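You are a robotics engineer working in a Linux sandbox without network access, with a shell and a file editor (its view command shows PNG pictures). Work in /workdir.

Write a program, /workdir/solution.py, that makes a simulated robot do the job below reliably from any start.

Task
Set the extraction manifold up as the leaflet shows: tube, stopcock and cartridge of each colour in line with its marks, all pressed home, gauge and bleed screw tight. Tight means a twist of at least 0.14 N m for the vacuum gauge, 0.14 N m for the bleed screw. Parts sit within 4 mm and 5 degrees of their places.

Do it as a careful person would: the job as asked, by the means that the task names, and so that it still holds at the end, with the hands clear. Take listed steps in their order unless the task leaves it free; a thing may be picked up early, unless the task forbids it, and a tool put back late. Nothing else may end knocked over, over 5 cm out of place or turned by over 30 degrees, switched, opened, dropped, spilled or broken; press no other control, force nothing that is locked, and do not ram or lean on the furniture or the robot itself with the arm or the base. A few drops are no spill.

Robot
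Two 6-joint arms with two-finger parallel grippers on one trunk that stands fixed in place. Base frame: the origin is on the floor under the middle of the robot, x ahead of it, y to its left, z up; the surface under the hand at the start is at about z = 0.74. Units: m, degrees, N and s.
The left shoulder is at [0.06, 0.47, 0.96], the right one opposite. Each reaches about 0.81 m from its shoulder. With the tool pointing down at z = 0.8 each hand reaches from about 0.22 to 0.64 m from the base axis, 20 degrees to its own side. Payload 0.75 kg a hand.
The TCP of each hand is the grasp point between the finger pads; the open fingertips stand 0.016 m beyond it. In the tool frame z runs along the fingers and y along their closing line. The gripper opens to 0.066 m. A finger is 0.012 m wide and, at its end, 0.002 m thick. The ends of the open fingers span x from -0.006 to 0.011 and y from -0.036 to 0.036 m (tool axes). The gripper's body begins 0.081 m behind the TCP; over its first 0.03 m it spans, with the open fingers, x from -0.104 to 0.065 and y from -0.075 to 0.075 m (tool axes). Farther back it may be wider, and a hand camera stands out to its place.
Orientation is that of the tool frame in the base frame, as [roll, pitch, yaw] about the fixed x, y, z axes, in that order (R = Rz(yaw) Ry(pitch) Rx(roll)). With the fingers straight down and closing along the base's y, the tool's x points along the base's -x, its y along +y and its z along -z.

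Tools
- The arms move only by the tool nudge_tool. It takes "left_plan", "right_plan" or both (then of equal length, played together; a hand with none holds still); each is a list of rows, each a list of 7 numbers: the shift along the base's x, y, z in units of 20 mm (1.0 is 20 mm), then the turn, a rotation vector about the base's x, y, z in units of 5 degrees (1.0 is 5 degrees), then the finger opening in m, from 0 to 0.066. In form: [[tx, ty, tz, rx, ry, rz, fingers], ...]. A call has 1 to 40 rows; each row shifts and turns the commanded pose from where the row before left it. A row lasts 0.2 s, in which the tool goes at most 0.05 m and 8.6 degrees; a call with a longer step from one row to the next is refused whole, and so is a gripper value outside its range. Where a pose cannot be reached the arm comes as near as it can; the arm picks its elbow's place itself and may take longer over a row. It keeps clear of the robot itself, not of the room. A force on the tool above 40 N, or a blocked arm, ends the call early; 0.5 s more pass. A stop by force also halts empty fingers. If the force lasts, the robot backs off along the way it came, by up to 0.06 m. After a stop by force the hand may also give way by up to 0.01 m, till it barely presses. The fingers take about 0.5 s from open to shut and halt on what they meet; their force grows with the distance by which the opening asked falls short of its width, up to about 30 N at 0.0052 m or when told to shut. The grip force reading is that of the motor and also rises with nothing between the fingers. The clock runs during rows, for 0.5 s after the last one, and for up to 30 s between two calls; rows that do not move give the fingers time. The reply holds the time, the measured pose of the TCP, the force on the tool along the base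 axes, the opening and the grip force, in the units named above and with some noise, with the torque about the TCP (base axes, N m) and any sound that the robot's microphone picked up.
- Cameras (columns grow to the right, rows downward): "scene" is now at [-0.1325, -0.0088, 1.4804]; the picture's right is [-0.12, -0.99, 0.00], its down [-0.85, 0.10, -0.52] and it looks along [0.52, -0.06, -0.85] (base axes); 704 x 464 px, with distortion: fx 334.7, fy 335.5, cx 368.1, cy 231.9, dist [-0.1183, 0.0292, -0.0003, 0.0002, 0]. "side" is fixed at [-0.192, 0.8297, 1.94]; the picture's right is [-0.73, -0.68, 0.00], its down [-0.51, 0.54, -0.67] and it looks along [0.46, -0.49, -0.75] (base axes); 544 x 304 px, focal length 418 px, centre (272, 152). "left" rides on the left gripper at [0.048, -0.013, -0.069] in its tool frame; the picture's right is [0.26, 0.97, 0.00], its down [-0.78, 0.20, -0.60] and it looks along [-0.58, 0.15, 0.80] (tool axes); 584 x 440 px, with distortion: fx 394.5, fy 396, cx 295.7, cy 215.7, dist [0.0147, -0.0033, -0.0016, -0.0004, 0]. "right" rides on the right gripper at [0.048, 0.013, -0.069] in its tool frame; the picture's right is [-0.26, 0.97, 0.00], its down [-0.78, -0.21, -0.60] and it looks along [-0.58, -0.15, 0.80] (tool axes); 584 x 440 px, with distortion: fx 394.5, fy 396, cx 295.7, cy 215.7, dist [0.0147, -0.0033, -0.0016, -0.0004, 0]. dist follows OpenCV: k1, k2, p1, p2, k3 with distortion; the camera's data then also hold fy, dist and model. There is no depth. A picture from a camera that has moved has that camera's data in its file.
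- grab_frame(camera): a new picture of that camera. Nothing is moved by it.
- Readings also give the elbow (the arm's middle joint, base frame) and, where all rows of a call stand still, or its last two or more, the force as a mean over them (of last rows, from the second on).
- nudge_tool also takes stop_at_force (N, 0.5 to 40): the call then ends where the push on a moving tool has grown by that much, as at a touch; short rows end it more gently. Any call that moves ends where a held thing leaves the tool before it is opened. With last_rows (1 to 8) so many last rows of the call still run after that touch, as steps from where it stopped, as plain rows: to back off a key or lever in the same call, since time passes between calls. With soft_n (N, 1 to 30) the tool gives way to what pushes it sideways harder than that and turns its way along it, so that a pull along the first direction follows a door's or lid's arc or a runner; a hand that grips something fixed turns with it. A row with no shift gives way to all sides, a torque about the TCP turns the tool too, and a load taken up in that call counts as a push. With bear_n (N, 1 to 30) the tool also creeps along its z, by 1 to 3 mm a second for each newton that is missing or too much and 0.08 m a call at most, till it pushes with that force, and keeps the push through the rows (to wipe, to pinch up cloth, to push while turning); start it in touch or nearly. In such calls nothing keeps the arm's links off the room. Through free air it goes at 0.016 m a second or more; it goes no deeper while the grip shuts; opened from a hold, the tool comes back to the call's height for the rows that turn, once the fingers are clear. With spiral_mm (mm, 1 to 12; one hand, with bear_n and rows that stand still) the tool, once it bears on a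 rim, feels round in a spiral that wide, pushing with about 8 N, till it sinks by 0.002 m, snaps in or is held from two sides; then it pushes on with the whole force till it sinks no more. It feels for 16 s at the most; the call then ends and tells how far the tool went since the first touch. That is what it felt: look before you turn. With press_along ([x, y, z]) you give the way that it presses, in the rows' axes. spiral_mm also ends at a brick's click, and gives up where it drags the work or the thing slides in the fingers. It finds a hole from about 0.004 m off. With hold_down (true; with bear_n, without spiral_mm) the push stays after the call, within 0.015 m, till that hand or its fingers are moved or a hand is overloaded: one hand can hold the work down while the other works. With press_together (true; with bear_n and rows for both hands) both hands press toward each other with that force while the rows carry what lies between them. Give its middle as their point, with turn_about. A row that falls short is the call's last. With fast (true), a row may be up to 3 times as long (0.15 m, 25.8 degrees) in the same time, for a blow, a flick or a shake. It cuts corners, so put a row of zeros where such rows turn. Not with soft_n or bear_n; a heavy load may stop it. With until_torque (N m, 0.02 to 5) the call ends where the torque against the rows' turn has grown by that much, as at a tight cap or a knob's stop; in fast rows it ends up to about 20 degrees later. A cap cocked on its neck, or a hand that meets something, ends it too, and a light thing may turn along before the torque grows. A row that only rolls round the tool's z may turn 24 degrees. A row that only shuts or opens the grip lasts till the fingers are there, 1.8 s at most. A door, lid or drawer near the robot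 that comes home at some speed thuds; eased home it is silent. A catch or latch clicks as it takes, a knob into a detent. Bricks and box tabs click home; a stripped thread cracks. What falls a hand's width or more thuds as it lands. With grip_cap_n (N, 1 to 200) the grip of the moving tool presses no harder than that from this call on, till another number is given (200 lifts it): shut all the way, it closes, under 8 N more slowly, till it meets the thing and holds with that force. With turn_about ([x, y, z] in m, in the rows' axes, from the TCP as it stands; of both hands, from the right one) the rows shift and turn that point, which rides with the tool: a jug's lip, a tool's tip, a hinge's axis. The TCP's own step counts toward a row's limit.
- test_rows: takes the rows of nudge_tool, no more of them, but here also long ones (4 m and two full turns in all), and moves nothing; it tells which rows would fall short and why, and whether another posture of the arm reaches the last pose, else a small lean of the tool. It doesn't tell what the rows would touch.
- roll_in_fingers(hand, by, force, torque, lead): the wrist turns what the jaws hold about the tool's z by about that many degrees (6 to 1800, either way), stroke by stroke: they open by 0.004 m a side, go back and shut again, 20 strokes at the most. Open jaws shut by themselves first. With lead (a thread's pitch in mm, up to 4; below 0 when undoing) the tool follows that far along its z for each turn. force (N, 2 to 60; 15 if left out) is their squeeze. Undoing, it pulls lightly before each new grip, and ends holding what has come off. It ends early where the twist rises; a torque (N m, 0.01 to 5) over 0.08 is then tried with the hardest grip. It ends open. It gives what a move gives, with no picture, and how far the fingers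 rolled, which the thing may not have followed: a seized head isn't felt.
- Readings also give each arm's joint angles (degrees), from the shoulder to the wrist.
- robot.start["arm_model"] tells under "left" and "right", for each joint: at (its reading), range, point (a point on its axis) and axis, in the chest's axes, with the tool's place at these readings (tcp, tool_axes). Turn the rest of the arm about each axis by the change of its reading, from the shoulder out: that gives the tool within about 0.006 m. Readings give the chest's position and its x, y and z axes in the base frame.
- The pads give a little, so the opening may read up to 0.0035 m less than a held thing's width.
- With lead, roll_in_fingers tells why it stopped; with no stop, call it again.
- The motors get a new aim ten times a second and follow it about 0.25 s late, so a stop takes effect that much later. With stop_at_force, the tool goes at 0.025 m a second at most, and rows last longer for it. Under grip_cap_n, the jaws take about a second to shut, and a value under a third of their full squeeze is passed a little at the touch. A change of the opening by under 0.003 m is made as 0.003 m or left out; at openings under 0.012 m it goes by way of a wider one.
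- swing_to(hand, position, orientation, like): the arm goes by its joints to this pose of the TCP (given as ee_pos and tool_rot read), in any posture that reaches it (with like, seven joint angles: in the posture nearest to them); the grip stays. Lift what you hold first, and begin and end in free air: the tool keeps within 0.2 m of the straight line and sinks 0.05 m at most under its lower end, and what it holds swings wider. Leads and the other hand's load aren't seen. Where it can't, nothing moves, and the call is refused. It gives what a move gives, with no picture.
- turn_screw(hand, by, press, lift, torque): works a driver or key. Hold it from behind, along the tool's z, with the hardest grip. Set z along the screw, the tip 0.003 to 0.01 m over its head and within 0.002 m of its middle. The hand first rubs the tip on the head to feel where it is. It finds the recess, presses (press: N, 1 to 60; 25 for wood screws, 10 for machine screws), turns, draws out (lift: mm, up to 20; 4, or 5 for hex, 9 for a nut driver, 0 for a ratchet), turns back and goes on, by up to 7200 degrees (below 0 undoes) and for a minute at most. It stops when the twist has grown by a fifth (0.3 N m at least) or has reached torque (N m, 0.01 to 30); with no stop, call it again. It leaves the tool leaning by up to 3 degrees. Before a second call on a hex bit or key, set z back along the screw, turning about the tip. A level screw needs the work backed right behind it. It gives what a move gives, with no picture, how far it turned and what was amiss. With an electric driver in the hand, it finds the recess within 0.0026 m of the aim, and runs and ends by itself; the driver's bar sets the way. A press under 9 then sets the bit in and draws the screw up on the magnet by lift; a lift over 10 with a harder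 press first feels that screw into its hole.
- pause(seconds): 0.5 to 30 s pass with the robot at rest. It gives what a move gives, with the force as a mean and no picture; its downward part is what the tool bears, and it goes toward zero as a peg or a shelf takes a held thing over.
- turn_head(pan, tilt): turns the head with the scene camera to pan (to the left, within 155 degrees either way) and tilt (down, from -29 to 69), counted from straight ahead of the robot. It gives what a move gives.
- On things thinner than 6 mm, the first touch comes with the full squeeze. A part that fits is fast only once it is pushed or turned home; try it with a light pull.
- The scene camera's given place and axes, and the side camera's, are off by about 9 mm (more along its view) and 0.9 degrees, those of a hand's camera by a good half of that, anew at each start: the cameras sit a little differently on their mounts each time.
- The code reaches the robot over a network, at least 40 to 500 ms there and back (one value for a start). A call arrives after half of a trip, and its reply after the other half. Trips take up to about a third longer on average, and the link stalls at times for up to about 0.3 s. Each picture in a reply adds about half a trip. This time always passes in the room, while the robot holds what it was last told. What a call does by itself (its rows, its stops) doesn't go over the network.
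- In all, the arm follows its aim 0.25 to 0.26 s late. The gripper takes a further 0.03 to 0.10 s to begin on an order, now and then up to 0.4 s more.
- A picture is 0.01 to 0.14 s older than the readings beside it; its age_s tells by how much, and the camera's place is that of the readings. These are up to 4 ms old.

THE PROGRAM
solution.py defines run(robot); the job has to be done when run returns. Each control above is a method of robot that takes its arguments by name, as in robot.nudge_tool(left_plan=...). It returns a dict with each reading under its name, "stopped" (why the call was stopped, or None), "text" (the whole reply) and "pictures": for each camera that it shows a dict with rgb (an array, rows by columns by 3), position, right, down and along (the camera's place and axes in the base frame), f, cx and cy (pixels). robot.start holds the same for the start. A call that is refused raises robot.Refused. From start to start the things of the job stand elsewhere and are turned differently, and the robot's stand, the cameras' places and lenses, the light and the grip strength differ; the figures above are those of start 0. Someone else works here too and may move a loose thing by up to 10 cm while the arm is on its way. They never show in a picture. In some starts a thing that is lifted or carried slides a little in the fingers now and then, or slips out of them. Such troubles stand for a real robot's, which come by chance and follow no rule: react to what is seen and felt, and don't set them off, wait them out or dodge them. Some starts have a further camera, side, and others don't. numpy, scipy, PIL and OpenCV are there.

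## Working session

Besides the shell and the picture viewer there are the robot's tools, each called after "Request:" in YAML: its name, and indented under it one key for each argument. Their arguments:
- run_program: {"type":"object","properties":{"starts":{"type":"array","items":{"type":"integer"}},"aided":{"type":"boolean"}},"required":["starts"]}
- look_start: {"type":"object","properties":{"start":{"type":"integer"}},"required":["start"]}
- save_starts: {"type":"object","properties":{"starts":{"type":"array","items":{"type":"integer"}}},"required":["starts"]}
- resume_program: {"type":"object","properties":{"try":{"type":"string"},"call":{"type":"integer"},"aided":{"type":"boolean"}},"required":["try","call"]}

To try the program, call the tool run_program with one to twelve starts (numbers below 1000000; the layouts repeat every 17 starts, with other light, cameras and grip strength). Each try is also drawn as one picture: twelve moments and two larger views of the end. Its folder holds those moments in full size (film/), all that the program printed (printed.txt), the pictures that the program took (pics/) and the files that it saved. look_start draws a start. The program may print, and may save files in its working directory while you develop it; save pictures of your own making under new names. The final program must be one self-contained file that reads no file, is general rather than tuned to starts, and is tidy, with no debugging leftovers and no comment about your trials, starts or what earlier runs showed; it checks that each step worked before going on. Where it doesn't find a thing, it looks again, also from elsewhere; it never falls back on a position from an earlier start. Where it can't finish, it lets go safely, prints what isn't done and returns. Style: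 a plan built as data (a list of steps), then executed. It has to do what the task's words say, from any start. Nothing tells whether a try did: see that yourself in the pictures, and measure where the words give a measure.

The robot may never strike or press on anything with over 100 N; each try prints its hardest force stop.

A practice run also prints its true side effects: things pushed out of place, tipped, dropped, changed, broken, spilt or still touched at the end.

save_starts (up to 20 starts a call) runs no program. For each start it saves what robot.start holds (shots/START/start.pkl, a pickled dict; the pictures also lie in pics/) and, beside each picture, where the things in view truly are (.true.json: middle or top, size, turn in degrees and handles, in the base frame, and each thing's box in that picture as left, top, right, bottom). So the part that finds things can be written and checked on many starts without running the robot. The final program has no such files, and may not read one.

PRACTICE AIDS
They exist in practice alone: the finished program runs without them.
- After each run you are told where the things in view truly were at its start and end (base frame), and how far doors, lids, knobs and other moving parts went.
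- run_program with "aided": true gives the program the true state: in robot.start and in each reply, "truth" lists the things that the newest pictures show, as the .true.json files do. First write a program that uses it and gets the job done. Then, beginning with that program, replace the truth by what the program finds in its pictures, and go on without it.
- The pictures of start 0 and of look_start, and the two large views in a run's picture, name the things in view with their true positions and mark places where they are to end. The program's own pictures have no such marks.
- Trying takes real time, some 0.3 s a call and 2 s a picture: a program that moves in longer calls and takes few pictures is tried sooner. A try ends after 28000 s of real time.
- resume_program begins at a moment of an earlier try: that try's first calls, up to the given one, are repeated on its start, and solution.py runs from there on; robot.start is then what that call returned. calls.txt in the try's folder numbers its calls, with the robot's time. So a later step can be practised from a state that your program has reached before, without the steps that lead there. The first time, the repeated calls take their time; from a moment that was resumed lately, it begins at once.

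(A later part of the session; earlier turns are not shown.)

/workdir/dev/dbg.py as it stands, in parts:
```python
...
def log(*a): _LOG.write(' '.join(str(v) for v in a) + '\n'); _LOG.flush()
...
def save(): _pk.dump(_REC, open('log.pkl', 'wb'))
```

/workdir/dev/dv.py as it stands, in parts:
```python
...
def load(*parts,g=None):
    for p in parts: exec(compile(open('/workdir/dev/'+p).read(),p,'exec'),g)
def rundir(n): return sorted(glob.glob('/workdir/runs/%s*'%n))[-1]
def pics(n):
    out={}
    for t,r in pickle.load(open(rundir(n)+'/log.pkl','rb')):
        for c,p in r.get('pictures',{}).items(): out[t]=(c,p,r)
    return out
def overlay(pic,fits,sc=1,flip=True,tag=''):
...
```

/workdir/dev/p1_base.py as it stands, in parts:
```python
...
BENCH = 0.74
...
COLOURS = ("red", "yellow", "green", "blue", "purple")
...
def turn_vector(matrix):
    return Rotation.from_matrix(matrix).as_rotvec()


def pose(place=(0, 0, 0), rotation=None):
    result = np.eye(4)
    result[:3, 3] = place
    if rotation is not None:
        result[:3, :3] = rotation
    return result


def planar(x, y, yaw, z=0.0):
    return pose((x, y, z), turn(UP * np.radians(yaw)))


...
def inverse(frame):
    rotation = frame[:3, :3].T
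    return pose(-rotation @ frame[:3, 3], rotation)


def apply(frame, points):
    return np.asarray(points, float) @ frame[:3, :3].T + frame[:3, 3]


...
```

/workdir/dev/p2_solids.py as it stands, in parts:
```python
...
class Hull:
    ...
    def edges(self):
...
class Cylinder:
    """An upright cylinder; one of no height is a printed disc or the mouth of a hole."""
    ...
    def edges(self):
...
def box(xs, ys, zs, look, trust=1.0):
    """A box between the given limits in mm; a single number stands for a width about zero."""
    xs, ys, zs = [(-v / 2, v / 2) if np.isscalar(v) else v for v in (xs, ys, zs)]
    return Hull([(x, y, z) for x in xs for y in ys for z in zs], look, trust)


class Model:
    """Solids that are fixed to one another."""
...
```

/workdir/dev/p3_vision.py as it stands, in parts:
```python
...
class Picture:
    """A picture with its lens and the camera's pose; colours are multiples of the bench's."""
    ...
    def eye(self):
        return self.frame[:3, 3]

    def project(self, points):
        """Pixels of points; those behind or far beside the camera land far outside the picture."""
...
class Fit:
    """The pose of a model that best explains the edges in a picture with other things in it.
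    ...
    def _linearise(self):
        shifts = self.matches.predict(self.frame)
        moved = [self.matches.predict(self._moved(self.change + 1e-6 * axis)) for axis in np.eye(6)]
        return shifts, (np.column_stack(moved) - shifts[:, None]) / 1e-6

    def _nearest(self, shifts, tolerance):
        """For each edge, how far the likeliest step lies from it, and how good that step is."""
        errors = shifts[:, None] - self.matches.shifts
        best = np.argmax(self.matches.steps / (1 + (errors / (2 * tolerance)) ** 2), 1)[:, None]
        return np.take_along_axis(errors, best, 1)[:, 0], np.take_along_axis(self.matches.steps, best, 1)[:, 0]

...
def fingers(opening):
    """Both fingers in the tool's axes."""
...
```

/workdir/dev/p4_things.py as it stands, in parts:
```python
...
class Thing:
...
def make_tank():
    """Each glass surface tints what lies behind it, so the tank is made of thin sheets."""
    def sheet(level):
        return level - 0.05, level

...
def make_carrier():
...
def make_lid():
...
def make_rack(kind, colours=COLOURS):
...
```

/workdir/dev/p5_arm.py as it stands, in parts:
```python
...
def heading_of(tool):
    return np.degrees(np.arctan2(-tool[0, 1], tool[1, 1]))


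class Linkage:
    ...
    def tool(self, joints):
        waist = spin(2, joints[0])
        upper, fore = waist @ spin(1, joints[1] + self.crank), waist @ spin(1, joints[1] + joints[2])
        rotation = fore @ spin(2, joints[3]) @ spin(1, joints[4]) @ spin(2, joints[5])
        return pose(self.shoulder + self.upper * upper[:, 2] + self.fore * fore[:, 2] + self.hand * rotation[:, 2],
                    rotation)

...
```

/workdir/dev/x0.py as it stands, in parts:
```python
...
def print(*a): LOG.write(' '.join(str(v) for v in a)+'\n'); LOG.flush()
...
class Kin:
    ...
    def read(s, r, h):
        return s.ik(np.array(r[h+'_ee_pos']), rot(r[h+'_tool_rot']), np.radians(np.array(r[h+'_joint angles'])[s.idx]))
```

```bash
cd /workdir/dev; cat > t19.py <<'P'
from dv import *
load('p1_base.py','p2_solids.py','p3_vision.py','p4_things.py','p5_arm.py','p6_bench.py',g=globals())
_,TR=pickle.load(open('/tmp/D2.pkl','rb'))
ORD={'tube':['yellow','blue','purple','red','green'],'cartridge':['blue','red','green','purple','yellow'],'stopcock':['green','purple','red','yellow','blue']}
def trueframe(s,name):
    T=TR[s]
    if name in('tank','carrier','lid'):
        t=T[{'tank':'manifold tank','carrier':'tube carrier','lid':'manifold lid'}[name]]; return planar(*t['centre'][:2],t['yaw'],BENCH)
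    k=name.split()[0]
    if k=='screw':
        if 'vacuum gauge' not in T or 'bleed screw' not in T: return None
        a,b=[np.array(T[n]['centre'][:2]) for n in('bleed screw','vacuum gauge')]; d=b-a
        return planar(*(a+b)/2,np.degrees(np.arctan2(d[1],d[0])),BENCH)
    kind={'tube':'collection tube'}.get(k,k)
    ps=[(i,T[c+' '+kind]['centre'][:2]) for i,c in enumerate(ORD[k]) if c+' '+kind in T]
    A=np.array([[1,i-2] for i,_ in ps]); c,d=np.linalg.lstsq(A,np.array([p for _,p in ps]),rcond=None)[0]
    return planar(*c,np.degrees(np.arctan2(d[1],d[0])),BENCH)
def mkthing(name):
    k=name.split()[0]
    return make_lid() if k=='lid' else make_carrier() if k=='carrier' else make_tank() if k=='tank' else make_rack(k,ORD.get(k))
def reading(r,h): return pose(r[h+'_ee_pos'],Rotation.from_euler('xyz',r[h+'_tool_rot'],degrees=True).as_matrix())
if __name__=='__main__':
  ims=[];out=[]
  for s in range(9,17):
    L=pickle.load(open(rundir('010_start%d'%s)+'/log.pkl','rb')); M=dict(L)['map']
    for tag,r in L:
        for t in r.get('truth',[]): TR[s].setdefault(t['name'],t)
    for tag,r in L[2:]:
        h,d=list(r['pictures'].items())[0]; name=tag.rstrip('01'); tool=reading(r,h); f0=trueframe(s,name)
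        pic=Picture(d,tool@M['mount'][h][0],M['mount'][h][1]); th=mkthing(name)
        if f0 is None: print(s,tag,'no truth'); continue
        f=Fit(pic,th.model,[(fingers(0.066),tool)],f0,(12,12,12,4,4,4),searches=(48,16,6,4))
        tt=f0@inverse(f.frame)@tool; rv=np.degrees(turn_vector(tt[:3,:3]@tool[:3,:3].T))
        print(s,h[0],'%-15s'%tag,'s%.2f w%.2f'%(f.support,f.weakest),'dp',((tt-tool)[:3,3]*1e3).round(1),'rot base',rv.round(1),'tool',(tool[:3,:3].T@rv).round(1),'map',((M['frames'][name]-f0)[:2,3]*1e3).round(0), 'hd %.0f'%heading_of(tool))
        out.append((s,h,tag,tool,tt,f.weakest))
        if s==12: ims.append(overlay(pic,[f],tag=tag))
  sheet(ims[:6],3); pickle.dump(out,open('/tmp/err.pkl','wb')); pickle.dump(TR,open('/tmp/TR.pkl','wb'))
P
python t19.py
```

```text
9 l cartridge rack  s0.97 w0.97 dp [-0.1  4.8 -1.4] rot base [-1.1  1.2  3.4] tool [-0.5  1.  -3.6] map [-1. -9.] hd -9
9 l tube rack       s0.91 w0.69 dp [-2.2  4.  -3. ] rot base [-0.7  0.7  3.5] tool [-1.   0.6 -3.5] map [-1. -7.] hd -6
9 l carrier0        s0.58 w0.51 dp [-9.5  2.8  0. ] rot base [-0.7 -1.5  3.4] tool [ 0.1 -1.4 -3.5] map [  1. -10.] hd 1
9 l carrier1        s0.81 w0.53 dp [-7.3  0.9  6.3] rot base [-0.7 -0.2  2.1] tool [-0.5 -0.8 -2. ] map [  1. -10.] hd -89
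9 screw rack no truth
9 r stopcock rack   s0.96 w0.96 dp [-6.9  1.7 -0.6] rot base [ 0.8 -0.3 -1.4] tool [-0.  -0.3  1.6] map [  2. -12.] hd 2
9 r lid0            s0.93 w0.69 dp [-3.8 -3.4  1.5] rot base [ 0.7 -0.4 -1.7] tool [-0.4 -0.4  1.8] map [-1. -7.] hd -4
9 r lid1            s0.96 w0.87 dp [-1.3 -5.9  3.7] rot base [ 0.3 -0.  -1.8] tool [ 0.3 -0.3  1.8] map [-1. -7.] hd 85
10 l cartridge rack  s0.97 w0.91 dp [-1.3  0.1  0.3] rot base [-2.2  0.6  2.5] tool [ 0.6  1.2 -3.1] map [-13.   4.] hd 15
10 l tube rack       s0.94 w0.84 dp [-3.3 -0.5 -0.4] rot base [-1.9  0.8  2.4] tool [ 0.6  0.8 -3. ] map [-14.   5.] hd 0
10 l carrier0        s0.64 w0.25 dp [-10.5  11.9   3.5] rot base [-4.9 -0.8  1. ] tool [ 4.3 -1.9 -1.8] map [-13.  -1.] hd -13
10 l carrier1        s0.74 w0.50 dp [ 1.4 -3.1 10.9] rot base [0.2 1.8 2.1] tool [ 1.5 -0.3 -2.3] map [-13.  -1.] hd -104
10 screw rack no truth
10 r stopcock rack   s0.97 w0.97 dp [-9.  -7.3 -3.6] rot base [ 3.7  2.3 -6.1] tool [-0.3  2.2  7.2] map [-7. -2.] hd 2
10 r lid0            s0.88 w0.76 dp [-5.3 -3.8 -0.2] rot base [ 4.5  1.2 -5.3] tool [-3.6  0.5  6. ] map [-10.   3.] hd 7
10 r lid1            s0.96 w0.84 dp [ 2.4 -3.2  5.5] rot base [ 3.7  0.8 -5.7] tool [ 0.7 -4.   5.5] map [-10.   3.] hd 97
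11 l cartridge rack  s0.96 w0.94 dp [ 0.5 -2.5  1.5] rot base [ 0.4 -1.1  0.2] tool [-0.3 -1.1 -0.1] map [ 2. -1.] hd 5
11 l tube rack       s0.95 w0.95 dp [-0.1 -3.   0.4] rot base [-0.2 -1.4  0.2] tool [-0.2 -1.4 -0.1] map [2. 2.] hd -15
11 l carrier0        s0.62 w0.27 dp [-4.1  5.8  0.1] rot base [-1.4 -1.3  0.6] tool [-0.5 -1.9 -0.4] map [ 4. -4.] hd -58
11 l carrier1        s0.81 w0.65 dp [-3.   7.5  2.1] rot base [-0.  -1.1  0.7] tool [-0.7  0.9 -0.6] map [ 4. -4.] hd -149
11 screw rack no truth
11 r stopcock rack   s0.98 w0.98 dp [-1.6  2.4  2. ] rot base [-1.2 -1.6  0.9] tool [ 0.3 -1.9 -1.1] map [5. 7.] hd -15
11 r lid0            s0.97 w0.94 dp [ 1.4 -7.6  0.1] rot base [-1.5 -2.3  0.5] tool [ 1.3 -2.4 -0.8] map [ 4. 11.] hd -4
11 r lid1            s0.95 w0.79 dp [  0.3 -10.    0.8] rot base [-2.7 -0.3  0.5] tool [ 0.4  2.7 -0.5] map [ 4. 11.] hd 85
12 l cartridge rack  s0.80 w0.40 dp [-0.3 -1.2  0.4] rot base [ 0.4 -0.6 -0.4] tool [-0.1 -0.6  0.6] map [-12.  17.] hd -3
12 l tube rack       s0.76 w0.27 dp [ 0.2 -1.  -0.2] rot base [ 0.6 -0.7 -0.2] tool [-0.4 -0.7  0.4] map [-16.  17.] hd 1
12 l carrier0        s0.56 w0.45 dp [-7.3  0.1  0.9] rot base [ 0.2 -3.5  1.2] tool [-0.4 -3.5 -1.2] map [-11.  15.] hd 1
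12 l carrier1        s0.77 w0.40 dp [5.  2.9 7.6] rot base [1.4 2.1 0.2] tool [ 2.   1.4 -0.6] map [-11.  15.] hd -90
12 screw rack no truth
12 r stopcock rack   s0.97 w0.95 dp [-6.2 -1.8 -1.6] rot base [-0.   1.3  0.4] tool [-0.2  1.3 -0.3] map [-9. 27.] hd -0
12 r lid0            s0.86 w0.77 dp [-5.4 -5.4 -0.5] rot base [0.6 1.2 0.6] tool [-0.4  1.3 -0.6] map [-8. 32.] hd -13
12 r lid1            s0.96 w0.87 dp [-2.9 -5.1  3.8] rot base [1.2 0.7 0.4] tool [-1.  -1.  -0.3] map [-8. 32.] hd 77
13 l cartridge rack  s0.98 w0.98 dp [-1.2 -1.4  1.4] rot base [-0.9 -0.  -0.1] tool [ 0.8 -0.  -0.3] map [-23. -11.] hd 0
13 l tube rack       s0.92 w0.73 dp [-2.8 -3.2  0.8] rot base [-0.9 -0.1 -0.4] tool [ 1.  -0.  -0.1] map [-20. -10.] hd 1
13 l carrier0        s0.75 w0.52 dp [-10.   -0.    1.1] rot base [-1.7 -3.4 -0.8] tool [ 1.3 -3.6  0.6] map [-18. -12.] hd -10
13 l carrier1        s0.68 w0.39 dp [ 5.4 -0.2 10.1] rot base [ 0.5  0.5 -0.5] tool [0.6 0.5 0.3] map [-18. -12.] hd -100
13 screw rack no truth
13 r stopcock rack   s0.98 w0.98 dp [-5.   3.2  0.9] rot base [-0.7 -0.9  0.7] tool [ 0.3 -0.9 -0.9] map [-12.  -9.] hd -1
13 r lid0            s0.90 w0.80 dp [-1.5 -5.   1.4] rot base [-0.8 -1.4  0.7] tool [ 0.5 -1.5 -0.8] map [-15.  -3.] hd -7
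13 r lid1            s0.97 w0.93 dp [-1.6 -7.5  2.5] rot base [-1.4 -0.6  0.6] tool [ 0.6  1.3 -0.7] map [-15.  -3.] hd 83
14 l cartridge rack  s0.97 w0.95 dp [ 0.7  2.6 -0.5] rot base [ 0.9  0.9 -0.5] tool [-0.5  1.   0.8] map [ -4. -11.] hd -7
14 l tube rack       s0.91 w0.56 dp [ 1.3  1.5 -1.2] rot base [1.5 0.5 0.3] tool [-1.5 -0.1  0.5] map [ -3. -14.] hd 24
14 l carrier0        s0.56 w0.47 dp [-6.   1.6  0.7] rot base [ 0.5 -2.   0.8] tool [-0.7 -2.  -0.7] map [ -6. -13.] hd 0
14 l carrier1        s0.71 w0.30 dp [-1.7  1.9  5.7] rot base [ 0.9  0.3 -0.3] tool [0.3 0.9 0.3] map [ -6. -13.] hd -90
14 screw rack no truth
14 r stopcock rack   s0.96 w0.83 dp [-4.9 -0.7 -1.2] rot base [-1.   0.4  0.7] tool [ 0.5  0.4 -1.1] map [  1. -19.] hd 0
14 r lid0            s0.95 w0.87 dp [-1.8  3.6  0.4] rot base [-0.3  0.1  1.2] tool [ 0.1  0.1 -1.3] map [  1. -22.] hd 5
14 r lid1            s0.97 w0.89 dp [-0.3  5.2  3.9] rot base [-0.3  0.5  1.4] tool [-0.7  0.3 -1.3] map [  1. -22.] hd 95
15 l cartridge rack  s0.93 w0.82 dp [1.5 7.6 0.2] rot base [-2.7  2.5  6.5] tool [-0.5  2.1 -7.2] map [-164.   10.] hd -7
15 l tube rack       s0.00 w0.00 dp [0. 0. 0.] rot base [0. 0. 0.] tool [0. 0. 0.] map [158. -16.] hd 33
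15 l carrier0        s0.60 w0.23 dp [-14.6   6.3   6.6] rot base [-3.9 -1.3  5.8] tool [ 2.8 -1.4 -6.4] map [-1. -5.] hd -1
15 l carrier1        s0.74 w0.56 dp [2.3 0.9 8.3] rot base [-0.9  3.1  6. ] tool [ 2.  -1.2 -6.4] map [-1. -5.] hd -91
15 screw rack no truth
15 r stopcock rack   s0.97 w0.95 dp [-2.6 -4.2 -2.3] rot base [-3.1  1.2  2.3] tool [ 1.6  0.9 -3.5] map [ 2. -1.] hd -4
15 r lid0            s0.96 w0.89 dp [  0.4 -10.5   0.2] rot base [-2.3  0.7  2.7] tool [ 1.8  0.6 -3.1] map [1. 3.] hd -2
15 r lid1            s0.96 w0.87 dp [-1.3 -8.8  2.2] rot base [-1.1  1.   3.3] tool [-1.6  1.3 -3. ] map [1. 3.] hd 88
16 l cartridge rack  s0.96 w0.88 dp [ 0.7 -0.1  0.7] rot base [-1.8  0.5  3.5] tool [ 0.   0.3 -4. ] map [-2. 15.] hd -5
16 l tube rack       s0.93 w0.81 dp [-1.1 -1.  -0.3] rot base [-1.6 -0.4  3.8] tool [-0.4 -0.3 -4.1] map [-3. 13.] hd 2
16 l carrier0        s0.56 w0.44 dp [-8.1 -1.1  1.7] rot base [-1.  -2.5  5. ] tool [ 0.2 -2.5 -5.1] map [-5.  9.] hd 2
16 l carrier1        s0.81 w0.58 dp [-6.8  0.6 10.2] rot base [ 1.1 -0.9  3.8] tool [-1.6  0.9 -3.6] map [-5.  9.] hd -88
16 screw rack no truth
16 r stopcock rack   s0.97 w0.95 dp [-6.  -6.6 -2.8] rot base [ 0.8  2.8 -2.4] tool [1.8 2.8 1.7] map [-4.  7.] hd -31
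16 r lid0            s0.88 w0.77 dp [-5.1 -6.9  0.5] rot base [ 2.1  2.2 -1.6] tool [-1.6  2.2  2. ] map [-9. 11.] hd -3
16 r lid1            s0.96 w0.96 dp [-0.8 -4.   6.2] rot base [ 2.7  1.4 -1.3] tool [-1.3 -2.7  1.5] map [-9. 11.] hd 86
```

View /tmp/a.png

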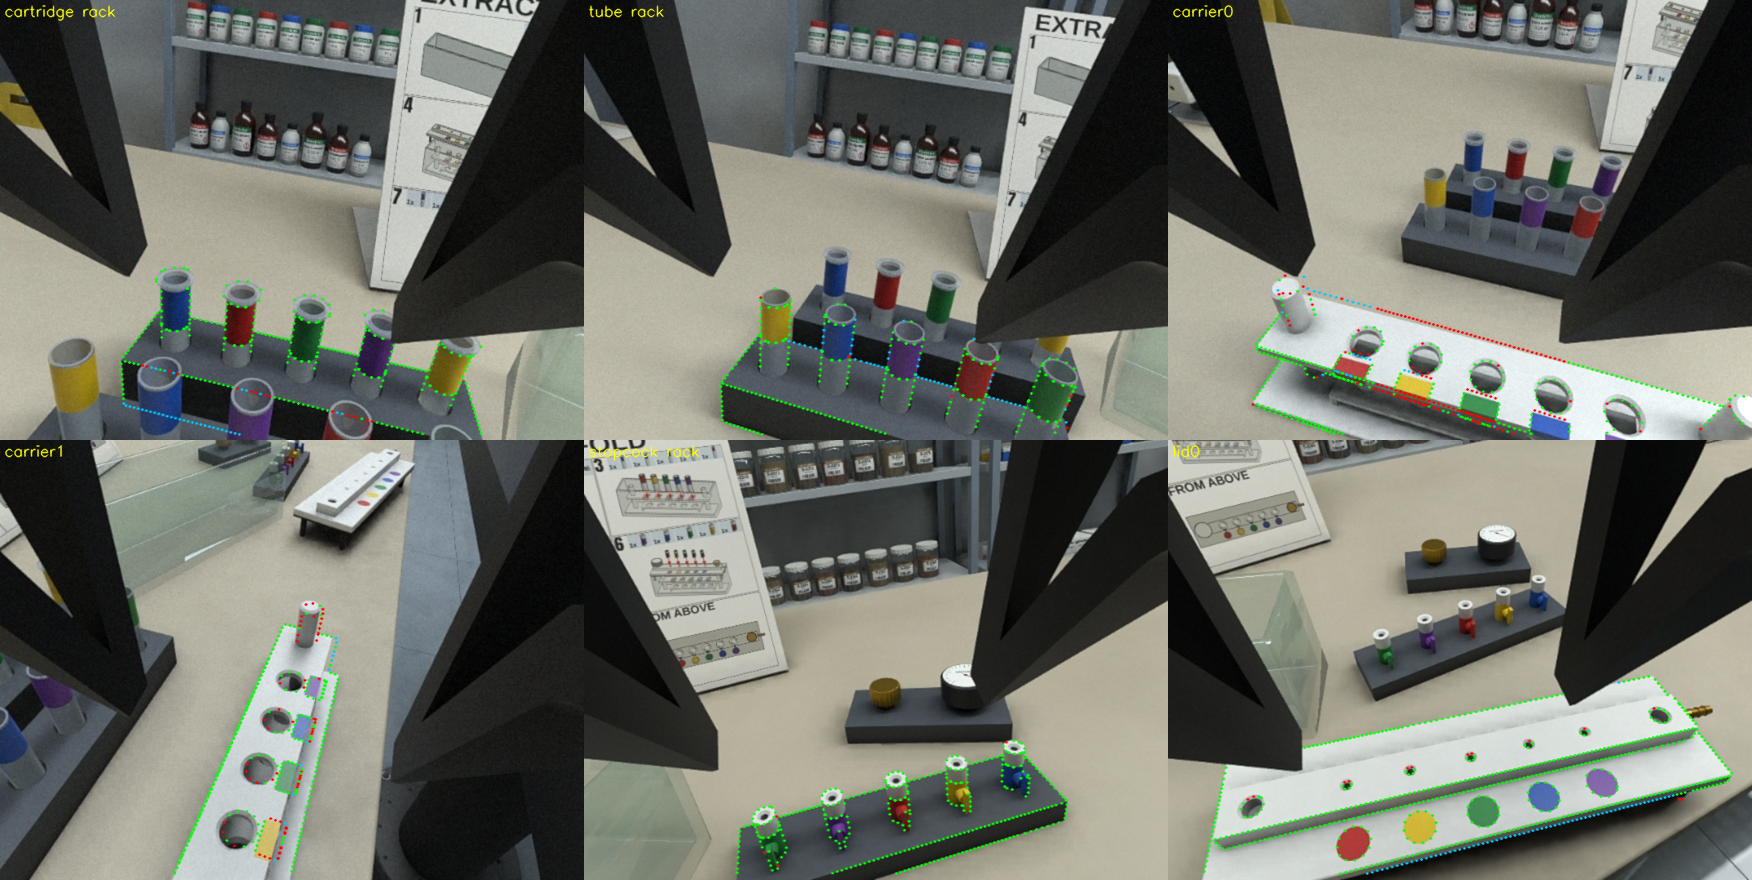

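```bash
cd /workdir/dev; cat > t20.py <<'P'
from dv import *
ims=[]
for s,t in((13,'carrier0'),(13,'carrier1'),(10,'carrier0'),(11,'carrier1')):
    im=pics('010_start%d'%s)[t][1]['rgb'][::-1,::-1]
    im=im[170:] if t[-1]=='0' else im[130:,130:450]
    ims.append(cv2.resize(np.ascontiguousarray(im),None,fx=1.7,fy=1.7,interpolation=cv2.INTER_CUBIC))
M=np.zeros((1060,1540,3),'uint8')
for im,(y,x) in zip(ims,((0,0),(0,995),(530,0),(530,995))): M[y:y+im.shape[0],x:x+im.shape[1]]=im
Image.fromarray(M).save('/tmp/a.png')
P
python t20.py
```

```text
(no output)
```

View /tmp/a.png

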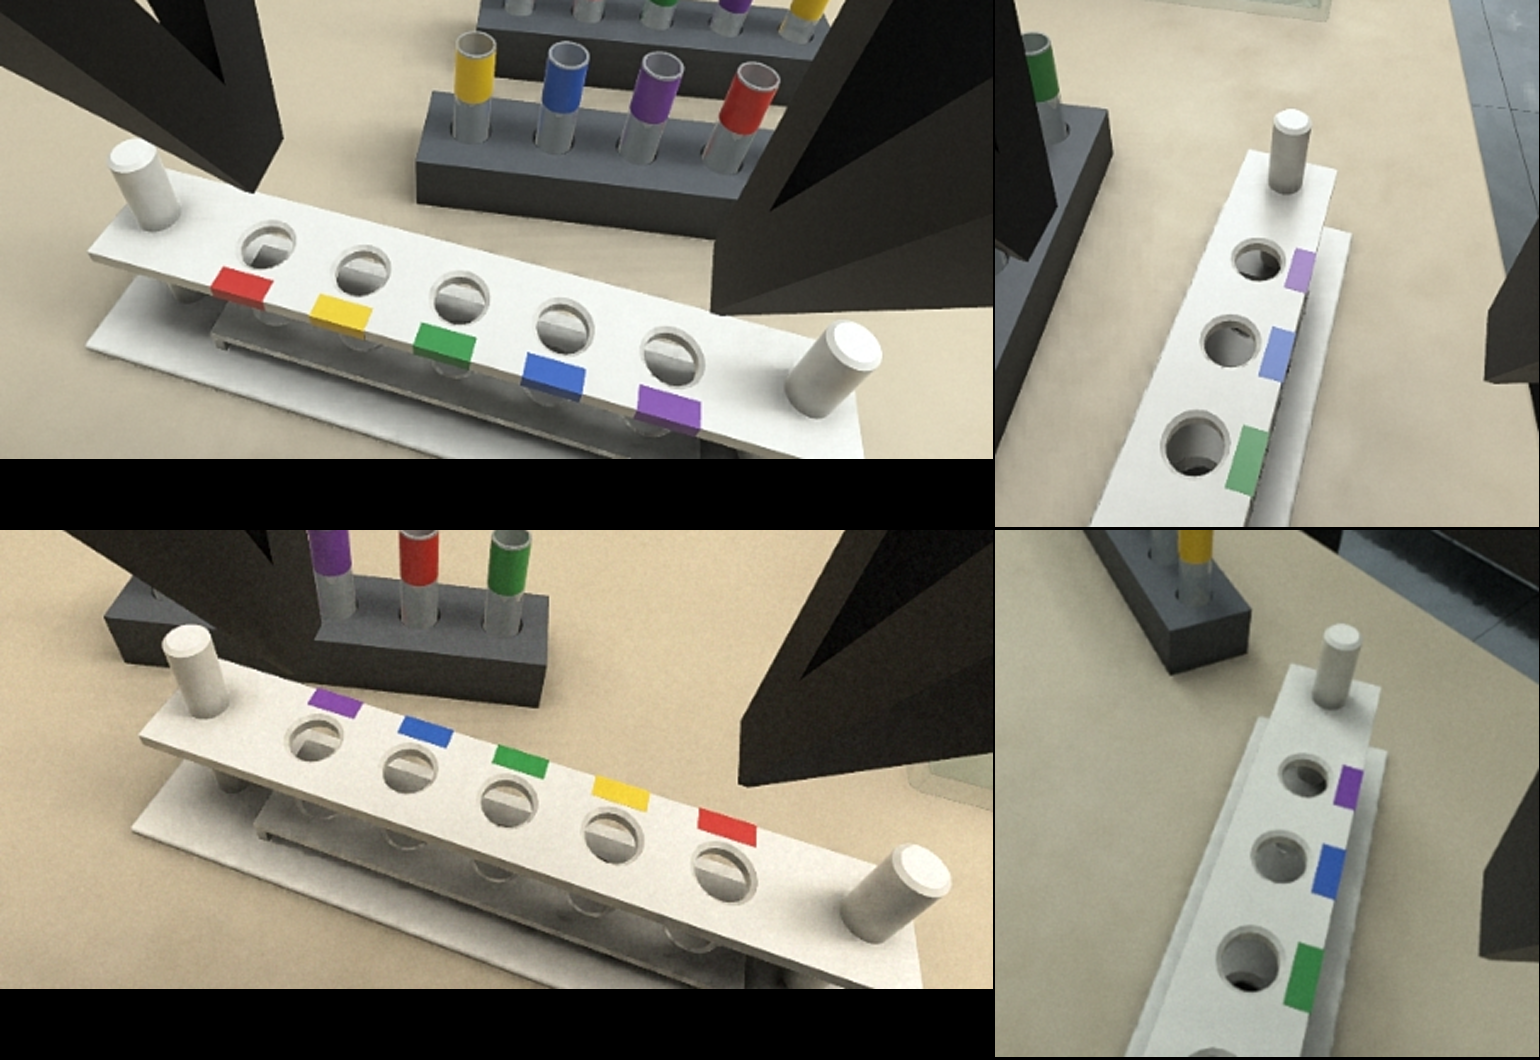

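```bash
cd /workdir/dev; cat > geo.py <<'P'
# joint fit of shape parameters and poses. shots: dict(pic, build, others, frame, slack, pivot)
def geofit(shots,params,free,searches=(10,8,6,4,3,3),sig=3.0,minsup=0.3):
    p0=dict(params)
    for search in searches:
        H=np.eye(len(free))/sig**2; g=np.array([(params[k]-p0[k])/sig**2 for k in free]); cache={}
        def mk(b,k):
            if (b,k) not in cache:
                q=dict(params)
                if k: q[k]+=1e-3
                cache[b,k]=b(q)
            return cache[b,k]
        for s in shots:
            p,b=s['pic'],s['build']
            f=Fit(p,mk(b,None),s['others'],s['frame'],s['slack'],s.get('pivot',(0,0,0)),searches=(2*search,search)); s['fit']=f; m=f.matches
            if not s.get('anchor'): s['frame']=f.frame
            if f.support<minsup: continue
            tol=max(0.8,search*0.3); sh,Jp=f._linearise(); e,q=f._nearest(sh,tol); w=q*m.trust/(1+(e/tol)**2)**2/4
            cols=[]; eye=apply(inverse(f.frame),p.eye); a0=mk(b,None).edges(eye)[0]
            for k in free:
                a1=mk(b,k).edges(eye)[0]
                if a0.shape==a1.shape and np.abs(a1-a0).max()<2e-5 and m.index.max(initial=0)<len(a0):
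                    cols.append((((p.project(apply(f.frame,m.points+(a1-a0)[m.index]))-m.pixels)*m.normals).sum(1)-sh)/1e-3)
                else: cols.append(np.zeros(m.count))
            Js=np.column_stack(cols); A=Jp.T@(Jp*w[:,None])+f.stiffness; B=Jp.T@(Js*w[:,None]); Ai=np.linalg.inv(A)
            H+=Js.T@(Js*w[:,None])-B.T@Ai@B; g+=Js.T@(w*e)-B.T@Ai@(Jp.T@(w*e)+f.stiffness@f.change)
        d=-np.linalg.solve(H,g); sd=np.sqrt(np.diag(np.linalg.inv(H)))
        for k,v in zip(free,d): params[k]+=v
    print(' '.join('%s=%.2f(%.2f)'%(k,params[k],s) for k,s in zip(free,sd)))
    print('support',[round(float(s['fit'].support),2) for s in shots])
P
cat > t21.py <<'P'
from t19 import *
load('geo.py',g=globals()); TR.update(pickle.load(open('/tmp/TR.pkl','rb')))
def build(p):
    S=[box(p['bl'],p['bw'],(0,p['bt']),'white'),box(p['tl'],p['tw'],(p['tb'],p['tt']),'white'),box(p['ll'],p['lw'],(p['lb'],p['lt']),'grey',0)]
    for s in(1,-1): S+=[Cylinder(s*p['px'],0,p['pd'],4,p['pt'],'white')]
    for i,c in enumerate(COLOURS):
        x=(i-2)*34; S+=[Cylinder(x,0,p['hd'],p['tt'],p['tt'],'grey',0.6),box((x-p['ml'],x+p['ml']),(-p['tw']/2-.1,-p['mi']),(p['tb'],p['tt']+.1),c)]
    return Model(S)
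P=dict(bl=265,bw=63,bt=4,tl=246,tw=40,tb=52,tt=56,ll=170,lw=32,lb=18,lt=22,px=110,pd=14,pt=83,hd=18.5,ml=9,mi=11.5)
shots=[]
for s in range(9,17):
    L=dict(pickle.load(open(rundir('010_start%d'%s)+'/log.pkl','rb'))); M=L['map']['mount']['left']
    def get(tag): r=L[tag]; tool=reading(r,'left'); return Picture(r['pictures']['left'],tool@M[0],M[1]),[(fingers(0.066),tool)]
    for tag in('carrier0','carrier1'):
        pic,o=get(tag); f=Fit(pic,build(P),o,trueframe(s,'carrier'),(12,12,12,4,4,4),searches=(48,16))
        shots.append(dict(pic=pic,others=o,build=build,frame=f.frame,slack=(8,8,8,3,3,3)))
geofit(shots,P,'bl bw bt tl tw tb tt px pd pt hd ml mi'.split(),searches=(12,10,8,8,6,4,4,3,3))
sheet([overlay(s['pic'],[s['fit']])[130:] for s in shots[2:11]],3)
P
python t21.py
```

```text
Traceback (most recent call last):
  File "/workdir/dev/t21.py", line 1, in <module>
    from t19 import *
  File "/workdir/dev/t19.py", line 3, in <module>
    _,TR=pickle.load(open('/tmp/D2.pkl','rb'))
         ~~~~~~~~~~~^^^^^^^^^^^^^^^^^^^^^^^^^^
AttributeError: Can't get attribute 'Picture' on <module '__main__' from '/workdir/dev/t21.py'>
```

View /tmp/a.png

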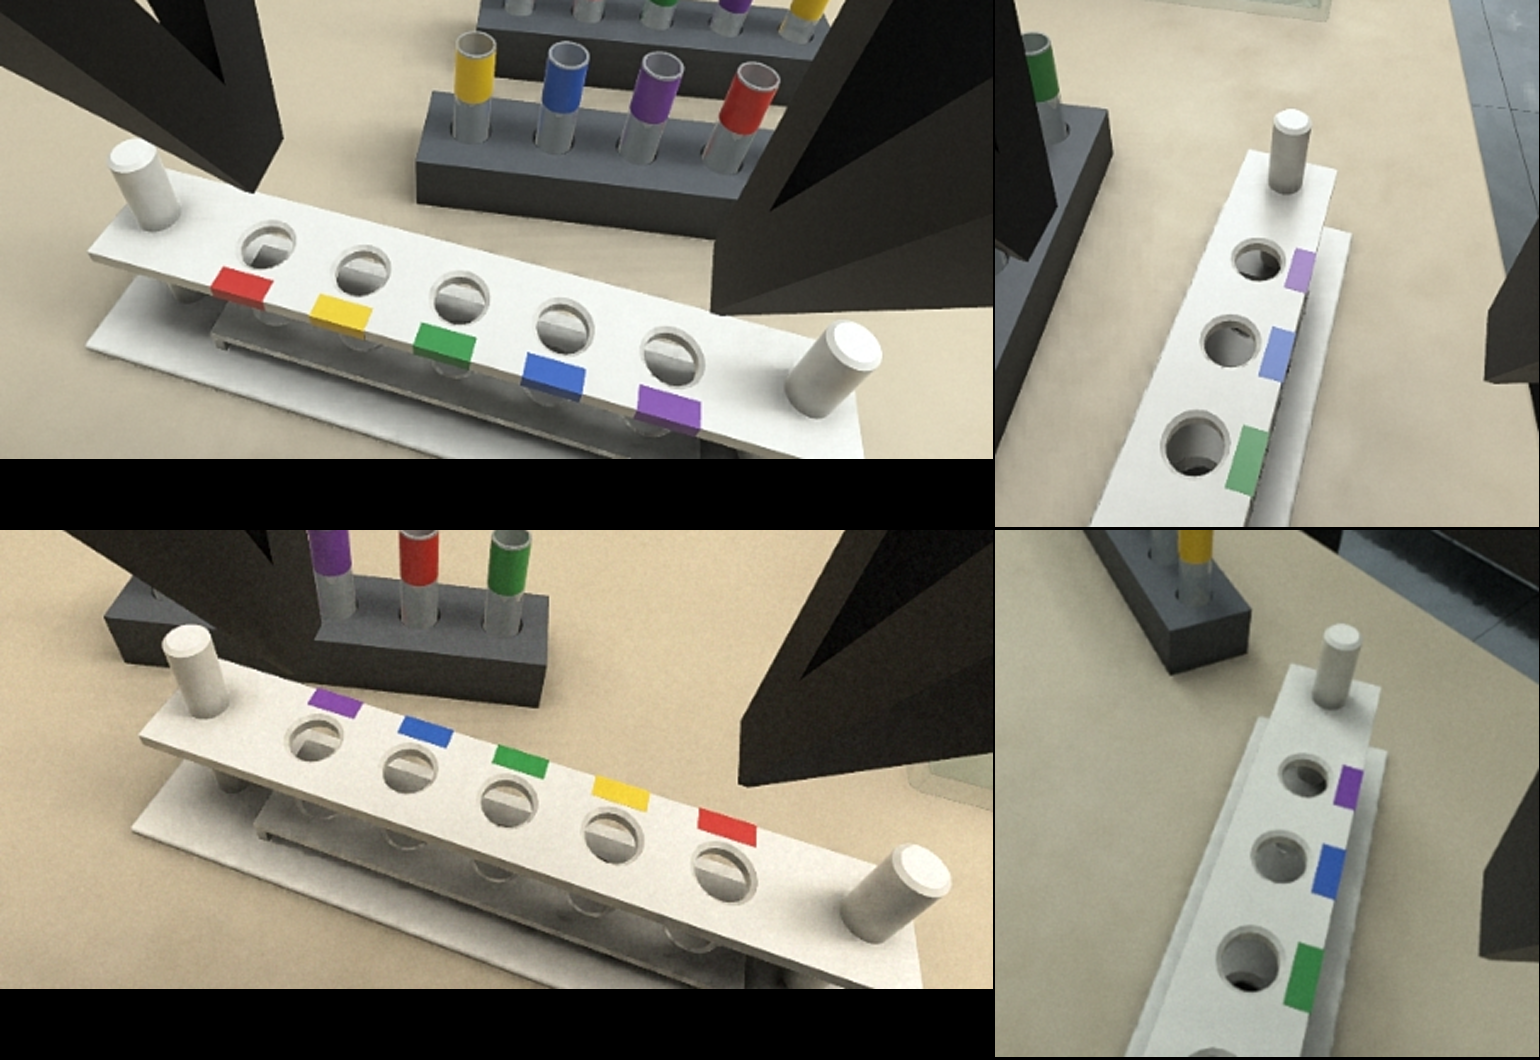

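```bash
cd /workdir/dev; sed -i "s#^_,TR=pickle.load(open('/tmp/D2.pkl','rb'))#TR=pickle.load(open('/tmp/TR.pkl','rb'))#" t19.py; cp /tmp/TR.pkl /workdir/dev/TR.pkl; python t21.py
```

```text
bl=265.13(0.95) bw=61.74(0.18) bt=6.72(0.43) tl=243.83(0.49) tw=38.19(0.13) tb=49.07(0.62) tt=54.76(0.64) px=108.14(0.25) pd=13.76(0.14) pt=86.25(0.77) hd=17.75(0.21) ml=8.99(0.07) mi=11.47(0.07)
support [0.89, 0.96, 0.93, 0.94, 0.8, 0.93, 0.94, 0.96, 0.94, 0.95, 0.87, 0.95, 0.89, 0.93, 0.92, 0.95]
```

```bash
cd /workdir/dev; python - <<'P'
s=open('t21.py').read()
s=s.replace("geofit(shots,P,'bl bw bt tl tw tb tt px pd pt hd ml mi'.split(),searches=(12,10,8,8,6,4,4,3,3))","P.update(bt=4,tl=244,tw=38,tb=47,tt=52,px=108,pt=83.5,hd=17.75)\ngeofit(shots,P,'bl bw tl tw tb tt px pd pt hd ml mi'.split(),searches=(12,10,8,6,4,4,3,3))\nfor s,k in zip(shots,np.repeat(range(9,17),2)): f0=trueframe(k,'carrier'); t=s['others'][0][1]; tt=f0@inverse(s['frame'])@t; print(k,((tt-t)[:3,3]*1e3).round(1),np.degrees(turn_vector(tt[:3,:3]@t[:3,:3].T)).round(1))")
s=s.replace("for s in shots[2:11]],3)","for s in shots[2:8]],3)")
open('t21.py','w').write(s)
P
python t21.py
```

```text
bl=265.34(0.97) bw=61.88(0.20) tl=243.65(0.49) tw=38.14(0.13) tb=46.62(0.51) tt=52.33(0.53) px=108.03(0.24) pd=13.75(0.13) pt=83.90(0.65) hd=17.50(0.21) ml=8.99(0.07) mi=11.45(0.07)
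support [0.88, 0.95, 0.92, 0.93, 0.83, 0.92, 0.94, 0.95, 0.95, 0.96, 0.86, 0.96, 0.89, 0.92, 0.92, 0.95]
9 [-2.1  3.   0.6] [-0.5  1.5  2.4]
9 [ 0.2 -0.1  2.4] [-1.1  2.1  2.1]
10 [-3.5 -1.6  3.1] [-1.5  1.2  2.3]
10 [-1.4 -2.8  4.1] [-1.1  1.4  2.4]
11 [-1.1  1.1  0.5] [1.3 0.2 0.6]
11 [ 0.7  0.3 -0.6] [2.  0.5 0.8]
12 [1.  0.2 2. ] [ 0.4 -0.5  0.2]
12 [0.6 1.  1.9] [0.7 0.5 0.1]
13 [-1.2 -1.9  2.4] [-1.1 -0.8 -0.7]
13 [ 0.8 -1.1  2.4] [-0.7 -1.  -0.6]
14 [1.3 1.6 1. ] [ 0.8  0.8 -0.2]
14 [1.2 0.9 1.2] [ 0.4  1.  -0.6]
15 [-1.1  2.6  0.9] [-1.8  2.2  6.3]
15 [ 1.7 -0.6  3.7] [-1.4  2.8  5.9]
16 [-0.2 -0.7  2. ] [-0.8  0.4  4.1]
16 [ 0.9 -0.7  2.9] [0.2 1.3 3.8]
```

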